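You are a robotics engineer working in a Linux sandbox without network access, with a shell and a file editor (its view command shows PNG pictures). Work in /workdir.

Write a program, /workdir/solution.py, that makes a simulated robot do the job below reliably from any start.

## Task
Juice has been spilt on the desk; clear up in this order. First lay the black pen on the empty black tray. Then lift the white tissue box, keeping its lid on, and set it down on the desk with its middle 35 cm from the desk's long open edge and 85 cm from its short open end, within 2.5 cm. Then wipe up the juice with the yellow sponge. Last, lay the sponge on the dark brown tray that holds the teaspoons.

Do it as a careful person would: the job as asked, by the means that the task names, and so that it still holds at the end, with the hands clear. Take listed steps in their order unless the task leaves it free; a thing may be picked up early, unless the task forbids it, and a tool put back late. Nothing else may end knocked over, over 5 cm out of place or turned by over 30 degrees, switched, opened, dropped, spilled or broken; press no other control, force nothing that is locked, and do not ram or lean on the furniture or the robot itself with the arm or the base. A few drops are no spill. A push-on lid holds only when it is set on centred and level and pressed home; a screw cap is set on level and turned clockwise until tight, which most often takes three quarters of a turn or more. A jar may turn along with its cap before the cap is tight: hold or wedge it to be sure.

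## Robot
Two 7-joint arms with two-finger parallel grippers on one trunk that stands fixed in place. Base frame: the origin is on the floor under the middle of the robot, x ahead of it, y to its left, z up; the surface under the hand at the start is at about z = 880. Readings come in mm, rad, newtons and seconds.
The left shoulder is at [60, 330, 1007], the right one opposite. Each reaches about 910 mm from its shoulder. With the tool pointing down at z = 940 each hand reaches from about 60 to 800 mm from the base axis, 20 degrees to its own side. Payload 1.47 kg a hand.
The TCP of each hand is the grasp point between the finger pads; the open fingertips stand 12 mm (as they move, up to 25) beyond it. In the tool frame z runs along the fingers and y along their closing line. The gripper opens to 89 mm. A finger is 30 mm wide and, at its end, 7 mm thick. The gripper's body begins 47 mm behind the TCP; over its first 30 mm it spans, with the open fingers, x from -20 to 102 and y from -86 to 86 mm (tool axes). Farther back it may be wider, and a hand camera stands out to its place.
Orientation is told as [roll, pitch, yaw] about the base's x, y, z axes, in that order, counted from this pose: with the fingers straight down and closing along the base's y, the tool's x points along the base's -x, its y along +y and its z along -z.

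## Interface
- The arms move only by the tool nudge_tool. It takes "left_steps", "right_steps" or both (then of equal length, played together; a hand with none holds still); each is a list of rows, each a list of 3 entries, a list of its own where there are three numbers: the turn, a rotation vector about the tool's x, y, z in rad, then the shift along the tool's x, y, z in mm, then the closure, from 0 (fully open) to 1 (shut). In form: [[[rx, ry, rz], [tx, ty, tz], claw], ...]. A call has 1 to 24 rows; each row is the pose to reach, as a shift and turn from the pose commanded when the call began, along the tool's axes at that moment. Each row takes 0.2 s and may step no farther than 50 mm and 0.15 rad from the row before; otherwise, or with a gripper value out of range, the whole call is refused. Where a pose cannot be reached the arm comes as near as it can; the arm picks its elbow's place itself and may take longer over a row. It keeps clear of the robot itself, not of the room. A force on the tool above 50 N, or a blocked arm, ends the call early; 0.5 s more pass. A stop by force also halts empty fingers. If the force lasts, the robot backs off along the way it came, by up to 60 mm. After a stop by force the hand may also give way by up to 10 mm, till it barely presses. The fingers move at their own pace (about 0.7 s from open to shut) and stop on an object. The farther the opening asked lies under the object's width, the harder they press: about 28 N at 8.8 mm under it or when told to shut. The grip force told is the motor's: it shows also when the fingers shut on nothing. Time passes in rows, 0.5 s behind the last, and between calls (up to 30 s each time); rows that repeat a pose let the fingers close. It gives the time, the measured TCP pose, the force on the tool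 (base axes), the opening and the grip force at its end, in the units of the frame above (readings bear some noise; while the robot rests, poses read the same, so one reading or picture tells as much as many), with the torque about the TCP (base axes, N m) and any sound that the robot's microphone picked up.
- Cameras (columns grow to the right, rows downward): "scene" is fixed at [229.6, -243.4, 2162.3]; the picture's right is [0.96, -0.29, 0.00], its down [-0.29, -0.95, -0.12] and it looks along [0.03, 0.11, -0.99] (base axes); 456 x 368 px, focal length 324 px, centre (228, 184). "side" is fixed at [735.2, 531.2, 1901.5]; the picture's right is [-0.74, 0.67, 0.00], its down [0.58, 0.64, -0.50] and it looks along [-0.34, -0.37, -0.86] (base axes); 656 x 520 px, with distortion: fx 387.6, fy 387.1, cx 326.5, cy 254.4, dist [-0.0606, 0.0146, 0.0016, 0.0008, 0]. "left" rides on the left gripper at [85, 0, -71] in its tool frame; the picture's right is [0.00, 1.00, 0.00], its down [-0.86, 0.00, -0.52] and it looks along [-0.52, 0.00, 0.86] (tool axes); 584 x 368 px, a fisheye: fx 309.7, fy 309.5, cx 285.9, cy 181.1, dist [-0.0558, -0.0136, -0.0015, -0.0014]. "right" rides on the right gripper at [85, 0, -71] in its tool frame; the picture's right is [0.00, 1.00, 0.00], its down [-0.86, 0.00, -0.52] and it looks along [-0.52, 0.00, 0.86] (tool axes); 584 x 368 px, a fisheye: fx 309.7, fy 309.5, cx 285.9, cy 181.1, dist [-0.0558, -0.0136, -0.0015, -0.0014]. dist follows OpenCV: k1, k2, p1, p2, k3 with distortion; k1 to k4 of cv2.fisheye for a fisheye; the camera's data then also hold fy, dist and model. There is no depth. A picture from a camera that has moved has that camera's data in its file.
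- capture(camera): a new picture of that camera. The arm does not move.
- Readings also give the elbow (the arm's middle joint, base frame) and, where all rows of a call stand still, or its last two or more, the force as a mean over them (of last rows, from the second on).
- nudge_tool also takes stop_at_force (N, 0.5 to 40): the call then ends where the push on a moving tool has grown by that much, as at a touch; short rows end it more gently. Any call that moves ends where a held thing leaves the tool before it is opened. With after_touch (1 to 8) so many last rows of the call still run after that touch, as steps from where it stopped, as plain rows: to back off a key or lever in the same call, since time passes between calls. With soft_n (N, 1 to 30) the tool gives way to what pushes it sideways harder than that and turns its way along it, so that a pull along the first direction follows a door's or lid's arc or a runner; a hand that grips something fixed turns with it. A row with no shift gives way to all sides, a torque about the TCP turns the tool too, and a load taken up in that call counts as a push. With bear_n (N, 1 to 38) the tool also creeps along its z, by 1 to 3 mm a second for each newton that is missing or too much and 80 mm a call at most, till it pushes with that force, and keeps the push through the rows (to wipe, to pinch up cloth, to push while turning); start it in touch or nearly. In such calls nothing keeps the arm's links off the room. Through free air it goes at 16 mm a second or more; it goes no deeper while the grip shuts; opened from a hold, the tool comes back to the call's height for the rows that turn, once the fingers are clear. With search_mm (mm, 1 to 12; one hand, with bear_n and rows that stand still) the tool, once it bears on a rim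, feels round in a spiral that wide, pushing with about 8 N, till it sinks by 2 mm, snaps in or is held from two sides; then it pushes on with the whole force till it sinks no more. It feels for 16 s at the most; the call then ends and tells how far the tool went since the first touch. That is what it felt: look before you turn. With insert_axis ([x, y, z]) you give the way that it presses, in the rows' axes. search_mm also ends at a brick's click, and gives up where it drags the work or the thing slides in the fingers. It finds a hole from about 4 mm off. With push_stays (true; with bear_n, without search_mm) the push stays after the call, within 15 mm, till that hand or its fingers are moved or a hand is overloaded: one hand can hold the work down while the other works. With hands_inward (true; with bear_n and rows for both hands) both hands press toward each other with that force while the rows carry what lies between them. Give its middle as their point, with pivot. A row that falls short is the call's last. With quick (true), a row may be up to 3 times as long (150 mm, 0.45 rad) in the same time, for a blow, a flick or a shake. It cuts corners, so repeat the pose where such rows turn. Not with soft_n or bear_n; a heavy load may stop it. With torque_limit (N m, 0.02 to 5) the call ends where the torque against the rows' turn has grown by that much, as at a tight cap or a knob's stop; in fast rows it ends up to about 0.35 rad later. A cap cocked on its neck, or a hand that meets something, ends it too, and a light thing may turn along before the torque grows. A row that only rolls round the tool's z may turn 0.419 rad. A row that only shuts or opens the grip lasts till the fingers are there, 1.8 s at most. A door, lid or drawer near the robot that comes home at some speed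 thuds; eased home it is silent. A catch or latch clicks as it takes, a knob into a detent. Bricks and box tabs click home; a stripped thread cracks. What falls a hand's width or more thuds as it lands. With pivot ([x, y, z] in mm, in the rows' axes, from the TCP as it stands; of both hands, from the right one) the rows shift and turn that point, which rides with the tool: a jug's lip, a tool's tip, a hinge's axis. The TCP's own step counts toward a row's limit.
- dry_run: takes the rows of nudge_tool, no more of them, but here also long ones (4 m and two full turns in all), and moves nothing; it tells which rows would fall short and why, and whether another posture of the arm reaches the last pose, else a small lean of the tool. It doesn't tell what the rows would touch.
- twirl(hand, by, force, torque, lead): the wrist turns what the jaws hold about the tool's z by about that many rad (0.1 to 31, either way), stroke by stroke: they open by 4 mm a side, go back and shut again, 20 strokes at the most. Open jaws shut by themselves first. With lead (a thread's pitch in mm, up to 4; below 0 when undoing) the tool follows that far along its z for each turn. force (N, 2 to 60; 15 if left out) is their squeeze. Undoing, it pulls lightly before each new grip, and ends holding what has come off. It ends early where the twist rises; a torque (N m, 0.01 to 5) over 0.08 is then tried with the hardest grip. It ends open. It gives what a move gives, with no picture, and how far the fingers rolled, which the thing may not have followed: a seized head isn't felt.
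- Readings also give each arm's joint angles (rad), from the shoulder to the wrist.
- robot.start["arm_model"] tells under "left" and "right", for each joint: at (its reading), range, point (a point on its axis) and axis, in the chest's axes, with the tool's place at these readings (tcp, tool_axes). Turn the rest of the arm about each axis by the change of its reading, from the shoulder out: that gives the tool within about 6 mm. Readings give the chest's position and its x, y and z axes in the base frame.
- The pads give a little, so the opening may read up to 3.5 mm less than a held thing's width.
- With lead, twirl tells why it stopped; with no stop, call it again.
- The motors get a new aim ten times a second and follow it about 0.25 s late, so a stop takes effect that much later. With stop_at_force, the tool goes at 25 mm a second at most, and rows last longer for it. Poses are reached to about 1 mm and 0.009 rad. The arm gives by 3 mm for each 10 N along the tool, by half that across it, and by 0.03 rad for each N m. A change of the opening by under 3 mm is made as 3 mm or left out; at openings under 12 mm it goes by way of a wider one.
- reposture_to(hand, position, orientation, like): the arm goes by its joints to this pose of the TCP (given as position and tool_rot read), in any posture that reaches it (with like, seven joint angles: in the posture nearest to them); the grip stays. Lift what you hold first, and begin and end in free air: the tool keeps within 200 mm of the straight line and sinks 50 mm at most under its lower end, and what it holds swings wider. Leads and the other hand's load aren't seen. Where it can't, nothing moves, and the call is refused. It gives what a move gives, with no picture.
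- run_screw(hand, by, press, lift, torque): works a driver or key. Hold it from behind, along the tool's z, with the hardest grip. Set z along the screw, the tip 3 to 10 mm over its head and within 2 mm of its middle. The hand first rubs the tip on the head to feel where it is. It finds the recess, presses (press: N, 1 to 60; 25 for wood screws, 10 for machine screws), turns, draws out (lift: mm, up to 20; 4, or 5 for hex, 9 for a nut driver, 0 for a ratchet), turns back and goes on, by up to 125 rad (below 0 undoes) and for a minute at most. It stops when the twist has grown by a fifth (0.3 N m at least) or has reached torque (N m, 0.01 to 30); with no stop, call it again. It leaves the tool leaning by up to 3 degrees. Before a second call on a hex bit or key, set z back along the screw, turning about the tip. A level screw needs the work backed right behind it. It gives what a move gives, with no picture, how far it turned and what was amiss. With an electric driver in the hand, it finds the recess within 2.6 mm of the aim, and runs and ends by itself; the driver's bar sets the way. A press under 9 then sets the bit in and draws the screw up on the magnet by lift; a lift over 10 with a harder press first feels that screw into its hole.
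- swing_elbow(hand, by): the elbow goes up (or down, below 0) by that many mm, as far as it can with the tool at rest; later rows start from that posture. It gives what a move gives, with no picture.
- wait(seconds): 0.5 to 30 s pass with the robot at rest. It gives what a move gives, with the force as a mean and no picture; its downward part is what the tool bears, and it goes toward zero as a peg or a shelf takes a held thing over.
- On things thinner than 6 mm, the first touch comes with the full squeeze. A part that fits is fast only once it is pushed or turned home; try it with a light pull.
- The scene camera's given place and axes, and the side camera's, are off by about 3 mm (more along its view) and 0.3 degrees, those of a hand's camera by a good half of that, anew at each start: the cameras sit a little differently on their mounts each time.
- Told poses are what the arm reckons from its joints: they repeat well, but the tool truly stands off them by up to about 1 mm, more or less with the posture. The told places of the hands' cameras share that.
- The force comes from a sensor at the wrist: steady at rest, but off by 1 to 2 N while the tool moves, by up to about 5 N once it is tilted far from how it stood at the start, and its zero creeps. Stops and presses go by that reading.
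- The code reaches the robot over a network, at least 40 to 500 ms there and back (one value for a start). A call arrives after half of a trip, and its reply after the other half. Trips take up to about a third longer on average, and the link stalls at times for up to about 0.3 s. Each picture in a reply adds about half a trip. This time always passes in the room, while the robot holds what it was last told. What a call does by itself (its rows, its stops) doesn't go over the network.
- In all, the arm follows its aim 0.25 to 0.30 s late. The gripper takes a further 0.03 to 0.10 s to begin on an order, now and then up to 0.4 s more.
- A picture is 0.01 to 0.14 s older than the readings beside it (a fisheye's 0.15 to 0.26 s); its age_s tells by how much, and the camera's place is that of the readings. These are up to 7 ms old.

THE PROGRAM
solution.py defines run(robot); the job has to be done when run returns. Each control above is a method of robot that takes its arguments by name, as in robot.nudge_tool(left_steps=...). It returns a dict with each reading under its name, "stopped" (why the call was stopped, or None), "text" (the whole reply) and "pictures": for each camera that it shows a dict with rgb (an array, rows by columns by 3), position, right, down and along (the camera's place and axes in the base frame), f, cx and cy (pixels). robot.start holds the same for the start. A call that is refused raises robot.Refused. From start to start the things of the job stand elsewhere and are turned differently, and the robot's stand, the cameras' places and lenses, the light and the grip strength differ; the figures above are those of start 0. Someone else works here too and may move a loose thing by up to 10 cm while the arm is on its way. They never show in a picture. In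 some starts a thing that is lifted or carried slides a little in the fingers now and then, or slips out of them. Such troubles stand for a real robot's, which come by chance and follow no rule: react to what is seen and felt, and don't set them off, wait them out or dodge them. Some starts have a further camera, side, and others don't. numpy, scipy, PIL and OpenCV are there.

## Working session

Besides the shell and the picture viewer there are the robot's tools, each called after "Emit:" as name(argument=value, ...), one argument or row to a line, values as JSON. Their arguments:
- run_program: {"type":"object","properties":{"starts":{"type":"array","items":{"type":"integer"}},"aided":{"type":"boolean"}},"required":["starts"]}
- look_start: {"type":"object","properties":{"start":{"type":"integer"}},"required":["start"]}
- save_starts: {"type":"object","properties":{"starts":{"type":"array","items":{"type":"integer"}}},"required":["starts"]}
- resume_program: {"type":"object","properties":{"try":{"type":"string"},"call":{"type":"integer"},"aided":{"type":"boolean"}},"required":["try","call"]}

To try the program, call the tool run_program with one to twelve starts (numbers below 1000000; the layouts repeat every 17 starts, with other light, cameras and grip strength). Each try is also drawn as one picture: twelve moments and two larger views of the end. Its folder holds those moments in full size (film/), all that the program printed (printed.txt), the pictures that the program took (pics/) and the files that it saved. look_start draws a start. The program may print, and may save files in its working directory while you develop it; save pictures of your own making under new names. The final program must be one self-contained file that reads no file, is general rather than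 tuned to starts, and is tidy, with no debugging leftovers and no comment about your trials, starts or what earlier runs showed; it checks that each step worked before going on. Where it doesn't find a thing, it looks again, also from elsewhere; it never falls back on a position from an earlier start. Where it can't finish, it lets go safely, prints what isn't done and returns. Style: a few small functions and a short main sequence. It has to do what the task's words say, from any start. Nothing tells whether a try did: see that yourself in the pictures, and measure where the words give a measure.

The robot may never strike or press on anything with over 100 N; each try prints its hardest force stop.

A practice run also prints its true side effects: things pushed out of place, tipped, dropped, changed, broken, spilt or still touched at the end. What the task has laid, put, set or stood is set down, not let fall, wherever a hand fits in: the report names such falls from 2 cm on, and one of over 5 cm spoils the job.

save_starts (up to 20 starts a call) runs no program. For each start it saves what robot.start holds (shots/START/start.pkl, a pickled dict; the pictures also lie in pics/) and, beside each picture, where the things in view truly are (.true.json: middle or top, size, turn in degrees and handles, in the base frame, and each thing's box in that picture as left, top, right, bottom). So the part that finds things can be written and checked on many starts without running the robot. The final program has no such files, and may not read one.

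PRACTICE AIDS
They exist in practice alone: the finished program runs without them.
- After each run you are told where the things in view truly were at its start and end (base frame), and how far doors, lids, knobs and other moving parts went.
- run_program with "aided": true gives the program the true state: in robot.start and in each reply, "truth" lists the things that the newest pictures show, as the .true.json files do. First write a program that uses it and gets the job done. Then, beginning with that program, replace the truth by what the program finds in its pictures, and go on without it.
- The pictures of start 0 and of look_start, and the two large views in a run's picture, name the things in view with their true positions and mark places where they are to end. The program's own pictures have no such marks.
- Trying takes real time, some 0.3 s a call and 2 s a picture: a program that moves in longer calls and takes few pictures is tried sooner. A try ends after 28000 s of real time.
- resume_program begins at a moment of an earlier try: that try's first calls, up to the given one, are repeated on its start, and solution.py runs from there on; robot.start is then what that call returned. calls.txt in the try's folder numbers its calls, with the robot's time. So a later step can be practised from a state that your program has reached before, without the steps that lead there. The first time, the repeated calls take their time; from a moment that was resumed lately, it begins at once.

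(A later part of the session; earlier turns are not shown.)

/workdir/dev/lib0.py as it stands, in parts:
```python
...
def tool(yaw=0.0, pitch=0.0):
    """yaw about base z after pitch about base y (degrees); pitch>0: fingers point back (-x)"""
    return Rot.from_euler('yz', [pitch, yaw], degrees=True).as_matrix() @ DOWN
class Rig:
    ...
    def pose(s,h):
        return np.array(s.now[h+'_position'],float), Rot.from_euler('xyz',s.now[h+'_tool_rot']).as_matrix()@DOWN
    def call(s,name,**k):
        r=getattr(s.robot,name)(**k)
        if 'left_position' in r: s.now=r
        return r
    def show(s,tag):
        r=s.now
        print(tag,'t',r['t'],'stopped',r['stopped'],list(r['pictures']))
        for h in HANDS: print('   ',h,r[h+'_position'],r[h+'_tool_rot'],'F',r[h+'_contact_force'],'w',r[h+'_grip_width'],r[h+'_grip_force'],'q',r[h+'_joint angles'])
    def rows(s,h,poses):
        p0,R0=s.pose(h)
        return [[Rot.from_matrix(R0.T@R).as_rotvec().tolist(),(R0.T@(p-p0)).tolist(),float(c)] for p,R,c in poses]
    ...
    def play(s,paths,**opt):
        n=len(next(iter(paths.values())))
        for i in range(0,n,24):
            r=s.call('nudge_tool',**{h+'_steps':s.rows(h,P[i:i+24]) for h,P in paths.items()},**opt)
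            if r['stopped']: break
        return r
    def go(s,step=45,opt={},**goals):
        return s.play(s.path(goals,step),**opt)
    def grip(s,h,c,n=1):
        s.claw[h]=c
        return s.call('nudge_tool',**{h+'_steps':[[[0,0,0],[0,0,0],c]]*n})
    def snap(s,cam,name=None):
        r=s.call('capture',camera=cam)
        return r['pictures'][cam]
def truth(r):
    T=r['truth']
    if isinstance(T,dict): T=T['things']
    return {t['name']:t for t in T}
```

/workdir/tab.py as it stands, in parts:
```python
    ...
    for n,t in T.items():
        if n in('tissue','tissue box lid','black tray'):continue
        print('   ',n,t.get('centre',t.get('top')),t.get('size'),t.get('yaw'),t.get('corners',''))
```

View /tmp/a.png

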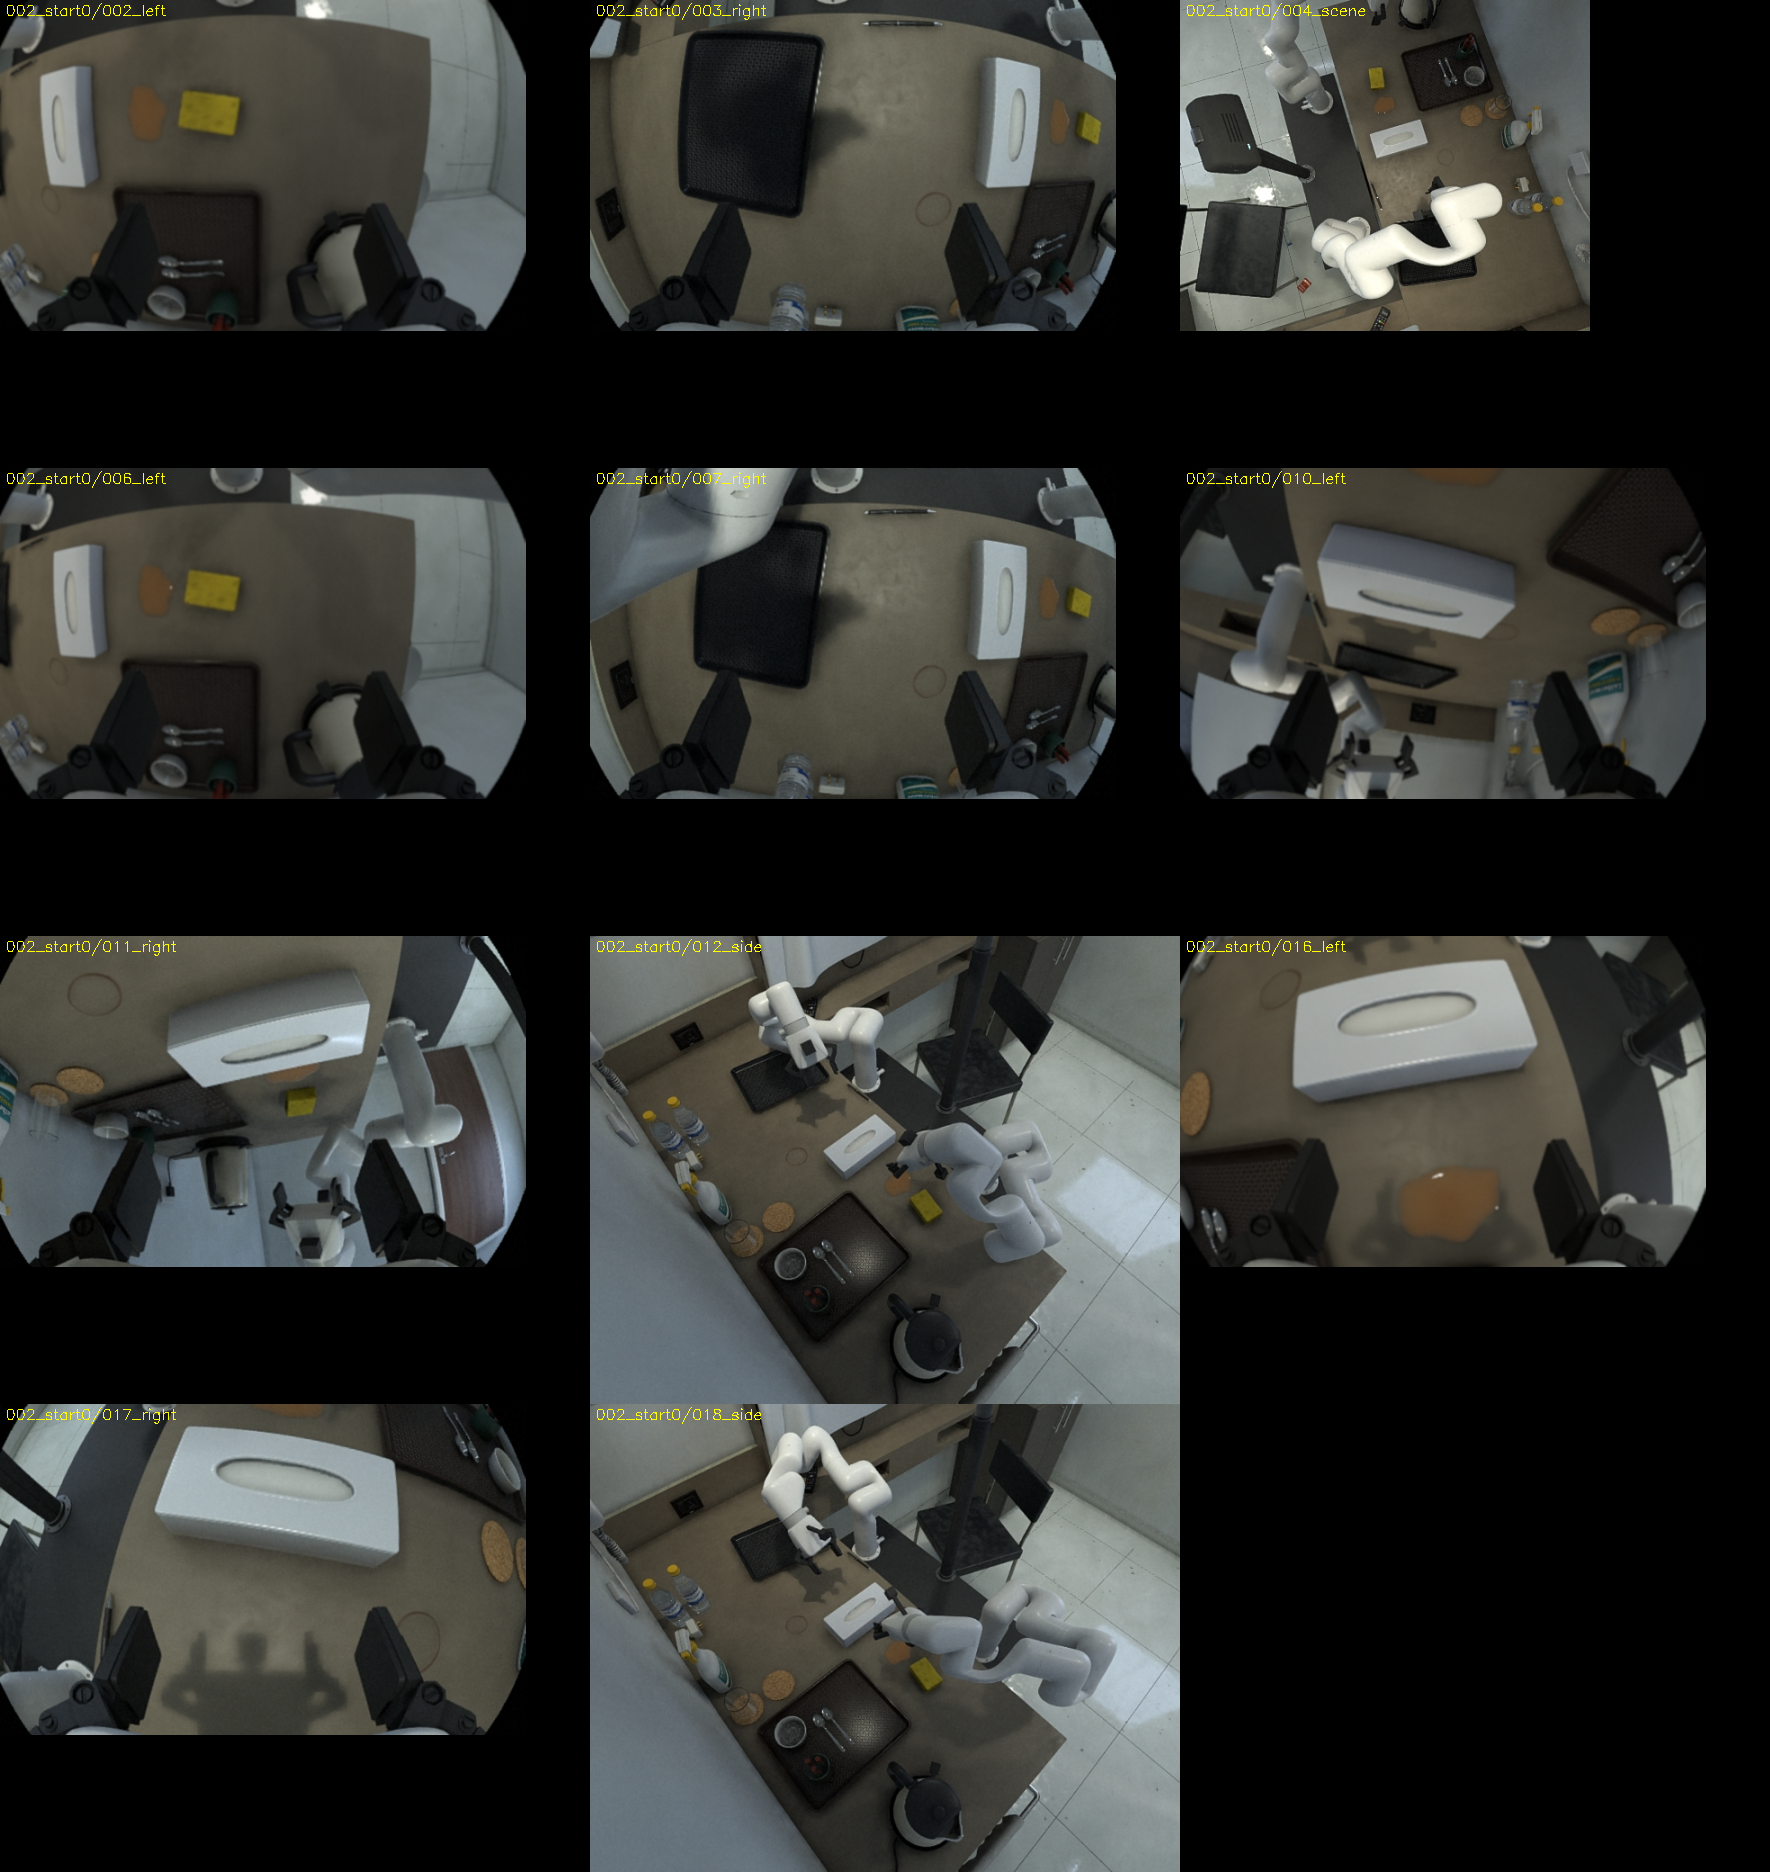

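```bash
cd /workdir; cat > dev/e2.py <<'E'
def run(robot):
    g=Rig(robot)
    T=truth(robot.start)
    bx,by=T['tissue box']['centre'][:2]
    RL,RR=tool(90,-45),tool(-90,-45)
    print(RL[:,2],RL[:,0])
    g.go(left=((bx,by+130,1020),RL),right=((bx,by-130,1020),RR)); g.show('above')
    g.snap('left'); g.snap('right')
    g.go(left=((bx,by+90,908),RL),right=((bx,by-90,908),RR)); g.show('beside')
    g.go(left=((bx,by+55,908),RL),opt=dict(stop_at_force=1.5)); g.show('touchL')
    g.go(right=((bx,by-55,908),RR),opt=dict(stop_at_force=1.5)); g.show('touchR')
    g.snap('left'); r=robot.capture(camera='side'); print(truth(r)['tissue box'])
    def carry(shifts,**opt):
        pl,Rl=g.pose('left'); pr,Rr=g.pose('right')
        piv=Rr.T@((pl+pr)/2-pr)
        r=g.call('nudge_tool',left_steps=g.rows('left',[(pl+np.array(s),Rl,0) for s in shifts]),right_steps=g.rows('right',[(pr+np.array(s),Rr,0) for s in shifts]),bear_n=12,hands_inward=True,pivot=piv.tolist(),**opt)
        print(r['text'][:r['text'].find('left_position')], r['text'][r['text'].find('chest axes'):][:600])
    carry([(0,0,0)]*8); g.show('squeezed')
    g.call('wait',seconds=1); g.show('waited')
    carry([(0,0,0)]*3+[(0,0,z) for z in (5,12,20,28,35,35)]); g.show('lifted')
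    r=robot.capture(camera='side'); print(truth(r)['tissue box'])
    g.snap('left')
    g.call('wait',seconds=1); g.show('waited')
    carry([(170*k/10,-130*k/10,0) for k in range(1,11)]); g.show('carried')
    r=robot.capture(camera='side'); print(truth(r)['tissue box'])
    carry([(0,0,-z) for z in (8,16,24,29,32,34,36,36)]); g.show('down')
    r=robot.capture(camera='side'); print(truth(r)['tissue box'])
    pl,_=g.pose('left'); pr,_=g.pose('right')
    g.go(left=(pl+(0,20,0),RL),right=(pr+(0,-20,0),RR),step=7); g.show('released')
    g.go(left=(pl+(0,60,150),RL),right=(pr+(0,-60,150),RR)); g.show('up')
    r=robot.capture(camera='side'); print(truth(r)['tissue box'])
    g.snap('left')
E
cat dev/lib0.py dev/e2.py > solution.py
```

```text
(no output)
```

Emit:
run_program(
  starts=[0],
  aided=true,
)

```text
start 0: the program ran to its end; ended at 17 s after 22 calls; force stops 0; side effects: none; picture: runs/003_start0/film.png
truly, at the start (base frame, mm): pen middle [199.0, -202.0, 885.0], turned 94.0 degrees; black tray top [368.0, -488.0, 884.0], turned 171.0 degrees; tissue box middle [360.0, 0.0, 907.0], turned 180.0 degrees; desk top top [541.0, -78.0, 880.0], turned 180.0 degrees; sponge middle [350.0, 300.0, 895.0]; brown tray top [665.0, 240.0, 884.0], turned 180.0 degrees; tissue box lid middle [360.0, 0.0, 935.0], turned 180.0 degrees; tissue middle [360.0, 0.0, 930.0], its own corners [[455.0, 46.0, 930.0], [265.0, 46.0, 930.0], [265.0, -46.0, 930.0], [455.0, -46.0, 930.0]], 100% lying open; serving tray middle [368.0, -488.0, 889.0], turned 171.0 degrees; teaspoon middle [653.0, 240.0, 891.0], turned -90.0 degrees; coaster middle [710.0, 15.0, 883.0], turned -165.0 degrees
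truly, at the end (base frame, mm): pen middle [199.0, -202.0, 885.0], turned 94.0 degrees; black tray top [368.0, -488.0, 884.0], turned 171.0 degrees; tissue box middle [360.0, 0.0, 907.0], turned 180.0 degrees; desk top top [541.0, -78.0, 880.0], turned 180.0 degrees; sponge middle [350.0, 300.0, 895.0]; brown tray top [665.0, 240.0, 884.0], turned 180.0 degrees; tissue box lid middle [360.0, 0.0, 935.0], turned 180.0 degrees; tissue middle [360.0, 0.0, 930.0], its own corners [[455.0, 46.0, 930.0], [265.0, 46.0, 930.0], [265.0, -46.0, 930.0], [455.0, -46.0, 930.0]], 100% lying open; teaspoon middle [653.0, 240.0, 891.0], turned -90.0 degrees; tea tray middle [665.0, 240.0, 889.0], turned 180.0 degrees; teaspoon middle [685.0, 240.0, 891.0], turned -90.0 degrees; coaster middle [710.0, 15.0, 883.0], turned -165.0 degrees; serving tray middle [368.0, -488.0, 889.0], turned 171.0 degrees; sugar dish middle [765.0, 175.0, 906.0], turned 180.0 degrees; tea stick middle [751.0, 305.0, 950.0], turned 180.0 degrees; lid middle [750.0, -420.0, 1090.0], turned 180.0 degrees
0, 0.0004], [0.0, -0.0004, 1.0]]
hardest press of base, trunk or arm so far: 69 N
stops so far: 4
stopped in row 5 (left hand): the arm was blocked (hand on the other arm); the commanded pose is now the measured one
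carried t 13.2 stopped stopped in row 5 (left hand): the arm was blocked (hand on the other arm); the commanded pose is now the measured one []
    left [448.2, 83.9, 1108.7] [0.143, -0.396, 0.882] F [-1.3, 2.0, -0.6] w 88.9 0.1 q [0.785, 0.059, -0.016, 1.59, -0.379, 1.672, -1.466]
    right [437.1, -174.3, 1067.9] [-0.171, -0.374, -0.852] F [0.4, 1.9, -2.8] w 88.9 0.1 q [0.815, -0.166, -0.182, 1.95, -0.412, 1.515, -1.56]
{'name': 'tissue box', 'centre': [360.0, 0.0, 907.0], 'size': [228.0, 108.0, 55.0], 'yaw': 180.0, 'tilt': 0, 'foot_top_z': [880.0, 935.0]}
t: 14.8
 chest axes: [[1.0, -0.0005, 0.0001], [0.0005, 1.0, -0.0007], [-0.0001, 0.0007, 1.0]]
hardest press of base, trunk or arm so far: 69 N
stops so far: 5
stopped in row 5 (right hand): the arm was blocked (hand on the other arm); the commanded pose is now the measured one
down t 14.8 stopped stopped in row 5 (right hand): the arm was blocked (hand on the other arm); the commanded pose is now the measured one []
    left [458.3, 90.4, 1088.5] [0.124, -0.398, 0.934] F [-0.4, 1.0, 0.2] w 88.9 0.1 q [0.766, 0.066, -0.024, 1.637, -0.377, 1.613, -1.422]
    right [442.4, -167.1, 1045.1] [-0.171, -0.372, -0.883] F [0.2, 0.8, 0.1] w 88.9 0.1 q [0.808, -0.124, -0.182, 1.97, -0.401, 1.464, -1.518]
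{'name': 'tissue box', 'centre': [360.0, 0.0, 907.0], 'size': [228.0, 108.0, 55.0], 'yaw': 180.0, 'tilt': 0, 'foot_top_z': [880.0, 935.0]}
released t 15.6 stopped stopped in row 1 (left hand): the arm was blocked (arm near the other arm); the commanded pose is now the measured one []
    left [456.6, 87.6, 1086.6] [0.129, -0.398, 0.927] F [-0.1, -0.3, -0.1] w 88.9 0.0 q [0.768, 0.068, -0.021, 1.641, -0.377, 1.611, -1.422]
    right [443.6, -171.8, 1046.1] [-0.169, -0.37, -0.89] F [0.6, 0.1, -0.8] w 88.9 0.0 q [0.801, -0.129, -0.183, 1.972, -0.401, 1.464, -1.522]
up t 16.4 stopped None []
    left [457.6, 97.7, 1111.2] [0.129, -0.464, 1.023] F [0.0, 0.3, -0.3] w 88.9 0.1 q [0.775, 0.098, -0.017, 1.545, -0.422, 1.726, -1.347]
    right [443.4, -173.1, 1049.3] [-0.164, -0.377, -0.902] F [0.6, 0.2, -0.6] w 88.9 0.1 q [0.801, -0.136, -0.182, 1.97, -0.407, 1.471, -1.511]
{'name': 'tissue box', 'centre': [360.0, 0.0, 907.0], 'size': [228.0, 108.0, 55.0], 'yaw': 180.0, 'tilt': 0, 'foot_top_z': [880.0, 935.0]}
```

```bash
cd /workdir; sed -i 's/RL,RR=tool(90,-45),tool(-90,-45)/RL,RR=tool(90,45),tool(-90,45)/' dev/e2.py
sed -i "s/    print(RL\[:,2\],RL\[:,0\])/    assert RL[1,2]<0 and RR[1,2]>0/" dev/e2.py
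sed -i "s/        print(r\['text'\]\[:r.*/        print(r['text'][r['text'].find('chest axes')+70:][:600])/" dev/e2.py
cat dev/lib0.py dev/e2.py > solution.py
```

```text
(no output)
```

Emit:
run_program(
  starts=[0],
  aided=true,
)

```text
start 0: the program ran to its end; ended at 24 s after 22 calls; force stops 1, the hardest at 50 N; side effects: none; picture: runs/004_start0/film.png
truly, at the start (base frame, mm): pen middle [199.0, -202.0, 885.0], turned 94.0 degrees; black tray top [368.0, -488.0, 884.0], turned 171.0 degrees; tissue box middle [360.0, 0.0, 907.0], turned 180.0 degrees; desk top top [541.0, -78.0, 880.0], turned 180.0 degrees; sponge middle [350.0, 300.0, 895.0]; brown tray top [665.0, 240.0, 884.0], turned 180.0 degrees; tissue box lid middle [360.0, 0.0, 935.0], turned 180.0 degrees; tissue middle [360.0, 0.0, 930.0], its own corners [[455.0, 46.0, 930.0], [265.0, 46.0, 930.0], [265.0, -46.0, 930.0], [455.0, -46.0, 930.0]], 100% lying open; serving tray middle [368.0, -488.0, 889.0], turned 171.0 degrees; teaspoon middle [653.0, 240.0, 891.0], turned -90.0 degrees; coaster middle [710.0, 15.0, 883.0], turned -165.0 degrees
truly, at the end (base frame, mm): pen middle [199.0, -202.0, 885.0], turned 94.0 degrees; black tray top [368.0, -488.0, 884.0], turned 171.0 degrees; tissue box middle [519.0, -149.0, 907.0], turned 180.0 degrees; desk top top [541.0, -78.0, 880.0], turned 180.0 degrees; sponge middle [350.0, 300.0, 895.0]; brown tray top [665.0, 240.0, 884.0], turned 180.0 degrees; tissue box lid middle [519.0, -149.0, 935.0], turned 180.0 degrees; tissue middle [519.0, -151.0, 930.0], its own corners [[615.0, -107.0, 930.0], [425.0, -103.0, 931.0], [423.0, -195.0, 930.0], [613.0, -199.0, 929.0]], 100% lying open; lid middle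 [750.0, -420.0, 1090.0], turned 180.0 degrees; coaster middle [710.0, 15.0, 883.0], turned -165.0 degrees; water bottle middle [750.0, -420.0, 986.0], turned 180.0 degrees; spray bottle trigger middle [843.0, -90.0, 1105.0], turned to -0.0 degrees (shut 0.0, open 20.0); lid middle [830.0, -420.0, 1090.0], turned 180.0 degrees; teaspoon middle [653.0, 240.0, 891.0], turned -90.0 degrees; spray bottle middle [834.0, -125.0, 1015.0], turned -105.0 degrees; tumbler middle [825.0, 15.0, 930.0], turned 180.0 degrees
truly, parts that move: kettle switch turns from 0 (shut) to 14 (open) degrees: 0 at the start, 0 to 0 on the way, 0 at the end; spray bottle trigger turns from 0 (shut) to 20 (open) degrees: -0 at the start, -0 to -0 on the way, -0 at the end
96, -0.572, 2.712, 0.773, 0.658, -1.74]
{'name': 'tissue box', 'centre': [361.0, -17.0, 941.0], 'size': [228.0, 108.0, 55.0], 'yaw': -180.0, 'tilt': 0, 'foot_top_z': [913.0, 969.0]}
waited t 16.4 stopped None []
    left [359.9, 56.4, 941.8] [0.002, 0.782, 1.578] F [-0.4, 11.6, -1.3] w 89.2 0.2 q [0.883, -0.394, -0.377, 2.665, 0.96, 0.656, -1.792]
    right [361.0, -89.8, 941.4] [0.004, 0.782, -1.567] F [0.0, -11.9, -1.1] w 89.2 0.8 q [0.972, -0.496, -0.572, 2.712, 0.773, 0.658, -1.742]
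, 1.0]]
carried t 19.0 stopped None []
    left [531.1, -83.7, 944.6] [0.004, 0.783, 1.574] F [-2.3, 6.2, 3.0] w 89.2 0.2 q [0.887, 0.356, -0.38, 1.855, 1.161, 0.862, -1.78]
    right [532.5, -211.5, 945.3] [0.011, 0.784, -1.562] F [-1.4, -6.0, 3.9] w 89.2 0.1 q [0.853, 0.213, -0.986, 2.082, 1.009, 1.295, -2.189]
{'name': 'tissue box', 'centre': [517.0, -148.0, 907.0], 'size': [228.0, 108.0, 55.0], 'yaw': 180.0, 'tilt': 0, 'foot_top_z': [880.0, 935.0]}
so far: 1, the hardest at 50 N
stopped in row 6 (right hand): the force on the tool passed its limit at 50 N (the readings are from after the stop); the commanded pose is now the measured one
down t 20.8 stopped stopped in row 6 (right hand): the force on the tool passed its limit at 50 N (the readings are from after the stop); the commanded pose is now the measured one []
    left [536.6, -82.7, 942.4] [0.01, 0.817, 1.573] F [0.3, 3.6, 0.9] w 89.6 1.0 q [0.845, 0.374, -0.354, 1.843, 1.199, 0.885, -1.822]
    right [537.6, -216.3, 940.1] [0.007, 0.812, -1.558] F [-0.5, -3.4, 2.4] w 89.6 1.4 q [0.784, 0.262, -0.951, 2.056, 1.049, 1.347, -2.231]
{'name': 'tissue box', 'centre': [519.0, -149.0, 907.0], 'size': [228.0, 108.0, 55.0], 'yaw': 180.0, 'tilt': 0, 'foot_top_z': [880.0, 935.0]}
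released t 22.1 stopped None []
    left [534.4, -64.7, 943.0] [-0.009, 0.784, 1.567] F [-0.1, 0.2, -0.1] w 88.9 0.1 q [0.848, 0.332, -0.368, 1.89, 1.155, 0.864, -1.815]
    right [536.3, -234.7, 938.8] [0.002, 0.783, -1.572] F [-0.7, -0.3, 0.3] w 88.9 0.1 q [0.766, 0.257, -0.963, 2.054, 1.012, 1.346, -2.227]
up t 23.7 stopped None []
    left [537.9, -22.8, 1092.1] [0.002, 0.78, 1.567] F [-0.4, 0.2, -0.4] w 88.9 0.1 q [0.794, 0.14, -0.417, 1.738, 0.883, 1.114, -1.531]
    right [538.3, -276.2, 1090.9] [0.002, 0.782, -1.571] F [-0.2, -0.2, 0.3] w 88.9 0.0 q [0.696, 0.098, -0.993, 1.766, 0.82, 1.606, -1.967]
{'name': 'tissue box', 'centre': [519.0, -149.0, 907.0], 'size': [228.0, 108.0, 55.0], 'yaw': 180.0, 'tilt': 0, 'foot_top_z': [880.0, 935.0]}
```

```bash
cd /workdir; head -42 runs/004_start0/printed.txt | cut -c1-200; ls runs/004_start0/pics/*.png
```

```text
above t 3.2 stopped None []
    left [359.5, 131.0, 1020.5] [0.003, 0.784, 1.576] F [-0.1, 0.8, 0.1] w 88.9 0.0 q [0.642, -0.639, -0.396, 2.613, 0.632, 0.976, -1.599]
    right [360.1, -130.1, 1019.7] [-0.007, 0.785, -1.578] F [-0.5, -0.5, 0.6] w 88.9 0.1 q [0.757, -0.667, -0.49, 2.618, 0.56, 0.935, -1.541]
beside t 4.6 stopped None []
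    left [360.4, 90.0, 907.2] [0.0, 0.786, 1.566] F [0.3, 0.3, -0.4] w 88.9 0.1 q [0.867, -0.365, -0.475, 2.719, 0.995, 0.674, -1.963]
    right [361.3, -90.0, 908.1] [0.005, 0.784, -1.562] F [-0.1, -0.7, 0.1] w 88.9 0.0 q [1.058, -0.417, -0.656, 2.73, 0.897, 0.602, -1.897]
touchL t 7.0 stopped stopped in row 1 (left hand): the force on the tool changed by as much as was asked; the commanded pose now lies on the row's line, as far along as the tool got []
    left [359.7, 55.9, 908.1] [-0.002, 0.783, 1.574] F [-0.3, 1.0, -0.1] w 88.9 0.1 q [0.937, -0.309, -0.424, 2.681, 1.101, 0.614, -1.955]
    right [360.7, -90.4, 907.7] [0.007, 0.784, -1.564] F [-0.2, -1.5, -0.2] w 88.9 0.1 q [1.056, -0.421, -0.654, 2.735, 0.899, 0.597, -1.895]
touchR t 7.9 stopped stopped in row 1 (right hand): the force on the tool changed by as much as was asked; the commanded pose now lies on the row's line, as far along as the tool got []
    left [359.9, 55.9, 908.4] [-0.004, 0.786, 1.573] F [0.2, 1.3, 0.5] w 88.9 0.2 q [0.937, -0.309, -0.424, 2.679, 1.101, 0.614, -1.955]
    right [360.7, -90.6, 907.9] [0.007, 0.784, -1.562] F [-0.4, -0.5, 0.5] w 88.9 0.0 q [1.054, -0.421, -0.654, 2.735, 0.897, 0.599, -1.897]
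{'name': 'tissue box', 'centre': [360.0, -17.0, 907.0], 'size': [228.0, 108.0, 55.0], 'yaw': -180.0, 'tilt': 0, 'foot_top_z': [880.0, 935.0]}

squeezed t 10.6 stopped None []
    left [361.3, 56.2, 907.9] [-0.002, 0.784, 1.576] F [0.2, 12.9, 1.3] w 89.2 0.3 q [0.937, -0.304, -0.426, 2.676, 1.103, 0.614, -1.957]
    right [362.2, -89.7, 907.4] [0.007, 0.784, -1.566] F [0.1, -12.1, 1.6] w 89.2 0.3 q [1.059, -0.414, -0.658, 2.728, 0.904, 0.599, -1.899]
waited t 12.2 stopped None []
    left [361.2, 56.2, 907.9] [-0.002, 0.784, 1.576] F [0.2, 12.9, 1.4] w 89.2 0.0 q [0.937, -0.304, -0.426, 2.676, 1.103, 0.614, -1.957]
    right [362.2, -89.8, 907.4] [0.007, 0.784, -1.566] F [-0.2, -12.3, 1.7] w 89.2 0.2 q [1.059, -0.414, -0.658, 2.728, 0.904, 0.599, -1.899]

lifted t 14.6 stopped None []
    left [359.9, 56.3, 941.8] [0.002, 0.782, 1.578] F [-0.2, 11.7, -1.4] w 89.2 0.4 q [0.883, -0.394, -0.377, 2.667, 0.958, 0.654, -1.792]
    right [361.0, -89.8, 941.3] [0.004, 0.78, -1.567] F [-0.2, -11.8, -1.2] w 89.2 0.1 q [0.972, -0.496, -0.572, 2.712, 0.773, 0.658, -1.74]
{'name': 'tissue box', 'centre': [361.0, -17.0, 941.0], 'size': [228.0, 108.0, 55.0], 'yaw': -180.0, 'tilt': 0, 'foot_top_z': [913.0, 969.0]}
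waited t 16.4 stopped None []
    left [359.9, 56.4, 941.8] [0.002, 0.782, 1.578] F [-0.4, 11.6, -1.3] w 89.2 0.2 q [0.883, -0.394, -0.377, 2.665, 0.96, 0.656, -1.792]
    right [361.0, -89.8, 941.4] [0.004, 0.782, -1.567] F [0.0, -11.9, -1.1] w 89.2 0.8 q [0.972, -0.496, -0.572, 2.712, 0.773, 0.658, -1.742]
, 1.0]]
carried t 19.0 stopped None []
    left [531.1, -83.7, 944.6] [0.004, 0.783, 1.574] F [-2.3, 6.2, 3.0] w 89.2 0.2 q [0.887, 0.356, -0.38, 1.855, 1.161, 0.862, -1.78]
    right [532.5, -211.5, 945.3] [0.011, 0.784, -1.562] F [-1.4, -6.0, 3.9] w 89.2 0.1 q [0.853, 0.213, -0.986, 2.082, 1.009, 1.295, -2.189]
{'name': 'tissue box', 'centre': [517.0, -148.0, 907.0], 'size': [228.0, 108.0, 55.0], 'yaw': 180.0, 'tilt': 0, 'foot_top_z': [880.0, 935.0]}
so far: 1, the hardest at 50 N
stopped in row 6 (right hand): the force on the tool passed its limit at 50 N (the readings are from after the stop); the commanded pose is now the measured one
down t 20.8 stopped stopped in row 6 (right hand): the force on the tool passed its limit at 50 N (the readings are from after the stop); the commanded pose is now the measured one []
    left [536.6, -82.7, 942.4] [0.01, 0.817, 1.573] F [0.3, 3.6, 0.9] w 89.6 1.0 q [0.845, 0.374, -0.354, 1.843, 1.199, 0.885, -1.822]
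    right [537.6, -216.3, 940.1] [0.007, 0.812, -1.558] F [-0.5, -3.4, 2.4] w 89.6 1.4 q [0.784, 0.262, -0.951, 2.056, 1.049, 1.347, -2.231]
{'name': 'tissue box', 'centre': [519.0, -149.0, 907.0], 'size': [228.0, 108.0, 55.0], 'yaw': 180.0, 'tilt': 0, 'foot_top_z': [880.0, 935.0]}
released t 22.1 stopped None []
    left [534.4, -64.7, 943.0] [-0.009, 0.784, 1.567] F [-0.1, 0.2, -0.1] w 88.9 0.1 q [0.848, 0.332, -0.368, 1.89, 1.155, 0.864, -1.815]
    right [536.3, -234.7, 938.8] [0.002, 0.783, -1.572] F [-0.7, -0.3, 0.3] w 88.9 0.1 q [0.766, 0.257, -0.963, 2.054, 1.012, 1.346, -2.227]
runs/004_start0/pics/000_left.png
runs/004_start0/pics/000_right.png
runs/004_start0/pics/000_scene.png
runs/004_start0/pics/000_side.png
runs/004_start0/pics/002_left.png
runs/004_start0/pics/003_right.png
runs/004_start0/pics/008_left.png
runs/004_start0/pics/009_side.png
runs/004_start0/pics/014_side.png
runs/004_start0/pics/015_left.png
runs/004_start0/pics/019_side.png
runs/004_start0/pics/021_side.png
runs/004_start0/pics/024_side.png
runs/004_start0/pics/025_left.png
```

View /workdir/runs/004_start0/film.png

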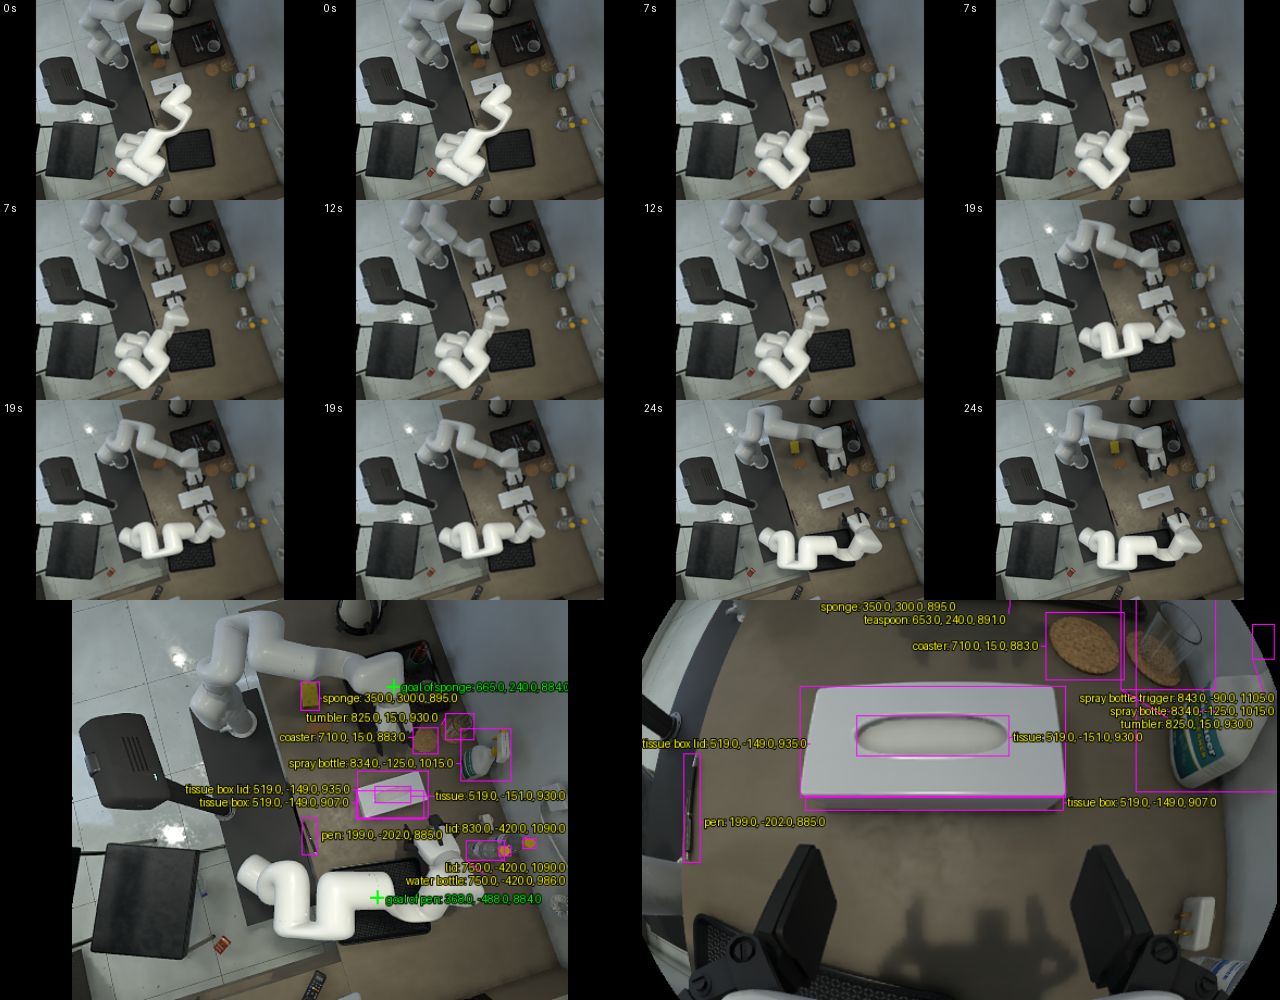

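```bash
cd /workdir; cat > dev/e3.py <<'E'
def run(robot):
    g=Rig(robot)
    T=truth(robot.start)
    bx,by=T['tissue box']['centre'][:2]
    RL,RR=tool(90,45),tool(-90,45)
    def brief(tag):
        r=g.now
        print(tag,r['t'],r['stopped'],r['left_position'],r['right_position'],r['left_contact_force'],r['right_contact_force'])
    def box():
        r=robot.capture(camera='scene'); t=truth(r).get('tissue box'); print('     box',t and (t['centre'],t['yaw'],t['tilt']))
    g.go(left=((bx,by+130,1020),RL),right=((bx,by-130,1020),RR))
    g.go(left=((bx,by+90,908),RL),right=((bx,by-90,908),RR))
    g.go(left=((bx,by+74,908),RL),right=((bx,by-74,908),RR),step=8)
    def carry(shifts,f,**opt):
        pl,Rl=g.pose('left'); pr,Rr=g.pose('right')
        piv=Rr.T@((pl+pr)/2-pr)
        if f: opt=dict(opt,bear_n=f,hands_inward=True,pivot=piv.tolist())
        r=g.call('nudge_tool',left_steps=g.rows('left',[(pl+np.array(s),Rl,0) for s in shifts]),right_steps=g.rows('right',[(pr+np.array(s),Rr,0) for s in shifts]),**opt)
    def ease(d,n): return [np.array(d)*(0.5-0.5*np.cos(np.pi*k/n)) for k in range(1,n+1)]
    F=22
    carry([(0,0,0)]*8,F); brief('squeezed')
    carry(ease((0,0,35),8),F); brief('lifted'); box()
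    carry(ease((170,-130,0),24),F); brief('carried'); box()
    carry(ease((-170,130,0),24),F); brief('back'); box()
    carry(ease((170,-130,0),24),0); brief('carried plain'); box()
    carry(ease((-170,130,0),12),F); brief('back fast'); box()
    carry(ease((170,-130,0),24),12); brief('carried 12'); box()
    carry([(0,0,-z) for z in (8,16,24,29,32,34,36,38,40)],0,stop_at_force=4); brief('down'); box()
    pl,_=g.pose('left'); pr,_=g.pose('right')
    g.go(left=(pl+(0,20,0),RL),right=(pr+(0,-20,0),RR),step=7); brief('released')
    g.go(left=(pl+(0,60,150),RL),right=(pr+(0,-60,150),RR)); box()
E
cat dev/lib0.py dev/e3.py > solution.py
```

```text
(no output)
```

Emit:
run_program(
  starts=[0],
  aided=true,
)

```text
start 0: the program ran to its end; ended at 41 s after 21 calls; force stops 0; side effects: none; picture: runs/005_start0/film.png
truly, at the start (base frame, mm): pen middle [199.0, -202.0, 885.0], turned 94.0 degrees; black tray top [368.0, -488.0, 884.0], turned 171.0 degrees; tissue box middle [360.0, 0.0, 907.0], turned 180.0 degrees; desk top top [541.0, -78.0, 880.0], turned 180.0 degrees; sponge middle [350.0, 300.0, 895.0]; brown tray top [665.0, 240.0, 884.0], turned 180.0 degrees; tissue box lid middle [360.0, 0.0, 935.0], turned 180.0 degrees; tissue middle [360.0, 0.0, 930.0], its own corners [[455.0, 46.0, 930.0], [265.0, 46.0, 930.0], [265.0, -46.0, 930.0], [455.0, -46.0, 930.0]], 100% lying open; serving tray middle [368.0, -488.0, 889.0], turned 171.0 degrees; teaspoon middle [653.0, 240.0, 891.0], turned -90.0 degrees; coaster middle [710.0, 15.0, 883.0], turned -165.0 degrees
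truly, at the end (base frame, mm): pen middle [199.0, -202.0, 885.0], turned 94.0 degrees; black tray top [368.0, -488.0, 884.0], turned 171.0 degrees; tissue box middle [532.0, -132.0, 907.0], turned 180.0 degrees; desk top top [541.0, -78.0, 880.0], turned 180.0 degrees; sponge middle [350.0, 300.0, 895.0]; brown tray top [665.0, 240.0, 884.0], turned 180.0 degrees; tissue box lid middle [532.0, -132.0, 935.0], turned 180.0 degrees; tissue middle [532.0, -133.0, 930.0], its own corners [[627.0, -87.0, 930.0], [437.0, -86.0, 930.0], [437.0, -178.0, 930.0], [627.0, -179.0, 930.0]], 100% lying open; coaster middle [710.0, 15.0, 883.0], turned -165.0 degrees; lid middle [750.0, -420.0, 1090.0], turned 180.0 degrees; water bottle middle [750.0, -420.0, 986.0], turned 180.0 degrees; teaspoon middle [653.0, 240.0, 891.0], turned -90.0 degrees; teaspoon middle [685.0, 240.0, 891.0], turned -90.0 degrees; tea tray middle [665.0, 240.0, 889.0], turned 180.0 degrees; tumbler middle [825.0, 15.0, 930.0], turned 180.0 degrees; spray bottle trigger middle [843.0, -90.0, 1105.0], turned to -0.0 degrees (shut 0.0, open 20.0)
truly, parts that move: kettle switch turns from 0 (shut) to 14 (open) degrees: 0 at the start, 0 to 0 on the way, 0 at the end; spray bottle trigger turns from 0 (shut) to 20 (open) degrees: -0 at the start, -0 to -0 on the way, -0 at the end
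squeezed 7.8 None [363.0, 73.4, 908.3] [361.7, -72.1, 908.7] [0.5, 22.4, 1.6] [-0.3, -20.8, 2.3]
lifted 10.0 None [362.9, 73.2, 942.7] [361.5, -72.3, 941.1] [0.7, 21.7, -1.3] [-1.3, -21.7, -1.5]
     box ([362.0, 0.0, 941.0], -180.0, 1)
carried 15.6 None [535.4, -57.8, 941.5] [533.2, -202.8, 944.3] [-1.4, 21.9, -2.2] [0.8, -22.2, -0.5]
     box ([535.0, -130.0, 942.0], 180.0, 1)
back 21.1 None [362.0, 71.9, 940.8] [360.5, -73.3, 944.0] [0.5, 21.6, -2.2] [-0.9, -22.1, -0.5]
     box ([362.0, -1.0, 941.0], 180.0, 2)
carried plain 26.6 None [532.2, -58.5, 940.4] [530.9, -203.5, 946.1] [0.3, 13.6, -2.4] [-0.8, -13.2, -0.6]
     box ([533.0, -131.0, 942.0], 180.0, 3)
back fast 29.7 None [360.6, 70.5, 940.7] [359.5, -74.6, 945.6] [0.5, 12.6, -1.9] [-1.1, -13.0, -0.5]
     box ([361.0, -2.0, 942.0], 180.0, 2)
carried 12 35.3 None [531.4, -59.2, 939.0] [530.4, -204.2, 946.5] [-0.1, 11.6, -2.1] [-0.7, -11.3, -0.4]
     box ([532.0, -132.0, 942.0], 180.0, 4)
down 38.0 stopped in row 9 (left hand): the force on the tool changed by as much as was asked; the commanded pose now lies on the row's line, as far along as the tool got [532.6, -59.5, 908.7] [531.4, -205.6, 912.6] [-0.7, 2.1, 0.4] [-0.8, -2.2, -0.4]
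     box ([533.0, -132.0, 907.0], 180.0, 0)
released 39.3 None [532.7, -39.4, 908.3] [531.0, -225.3, 912.7] [0.1, 0.2, -0.7] [-0.5, -0.4, 0.2]
     box ([532.0, -132.0, 907.0], 180.0, 0)
```

```bash
cd /workdir; cat > dev/e4.py <<'E'
def run(robot):
    g=Rig(robot)
    T=truth(robot.start)
    sx,sy=T['sponge']['centre'][:2]
    jx,jy=sx,sy-125
    def brief(tag,h='left'):
        r=g.now
        print(tag,r['t'],r['stopped'] and r['stopped'][:60],r[h+'_position'],r[h+'_contact_force'],r[h+'_grip_width'],r[h+'_grip_force'])
    def look():
        r=robot.capture(camera='left'); t=truth(r).get('sponge'); print('     sponge',t and (t['centre'],t['corners'],t['top_z']), [k for k in truth(r) if 'ju' in k or 'spill' in k])
    R=tool(80)
    # fingertip heights with the right hand
    RR=tool(-45)
    g.go(right=((400,-200,930),RR))
    for c in (0,0.3,0.55,0.75,0.9):
        g.grip('right',c)
        g.go(right=((400,-200,912),RR))
        g.go(right=((400,-200,885),RR),step=3,opt=dict(stop_at_force=3)); brief(f'tip {c}','right')
        g.go(right=((400,-200,930),RR))
    g.grip('right',0)
    g.go(right=((350,-250,1150),RR))
    g.go(left=((sx,sy,1050),R)); look()
    g.go(left=((sx,sy,940),R))
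    g.go(left=((sx,sy,906),R),step=15); brief('down')
    for c in (0.33,0.38,0.43,0.48,0.53):
        g.grip('left',c); brief(f'grip {c}')
    look()
    g.go(left=((sx,sy,940),R),step=15); brief('lifted'); look()
    def inspect():
        p,_=g.pose('left')
        g.go(left=((p[0],p[1],940),R)); g.go(left=((jx,jy+90,1020),R)); look()
    inspect()
    g.go(left=((jx,jy+90,930),R))
    g.go(left=((jx,jy+90,890),R),step=4,opt=dict(stop_at_force=2)); brief('touch')
    p,_=g.pose('left')
    g.play({'left':[(p,R,g.claw['left'])]*5},bear_n=5); brief('bear')
    p,_=g.pose('left')
    g.go(left=(p+(0,-180,0),R),step=12,opt=dict(bear_n=5)); brief('stroke'); look()
    inspect()
    for dx in (-40,40):
        g.go(left=((jx+dx,jy+90,930),R)); g.go(left=((jx+dx,jy+90,p[2]),R),step=10)
        g.go(left=(p+(dx,-180,0),R),step=12,opt=dict(bear_n=5)); brief('stroke')
        inspect()
    g.call('wait',seconds=3); look()
E
cat dev/lib0.py dev/e4.py > solution.py
```

```text
(no output)
```

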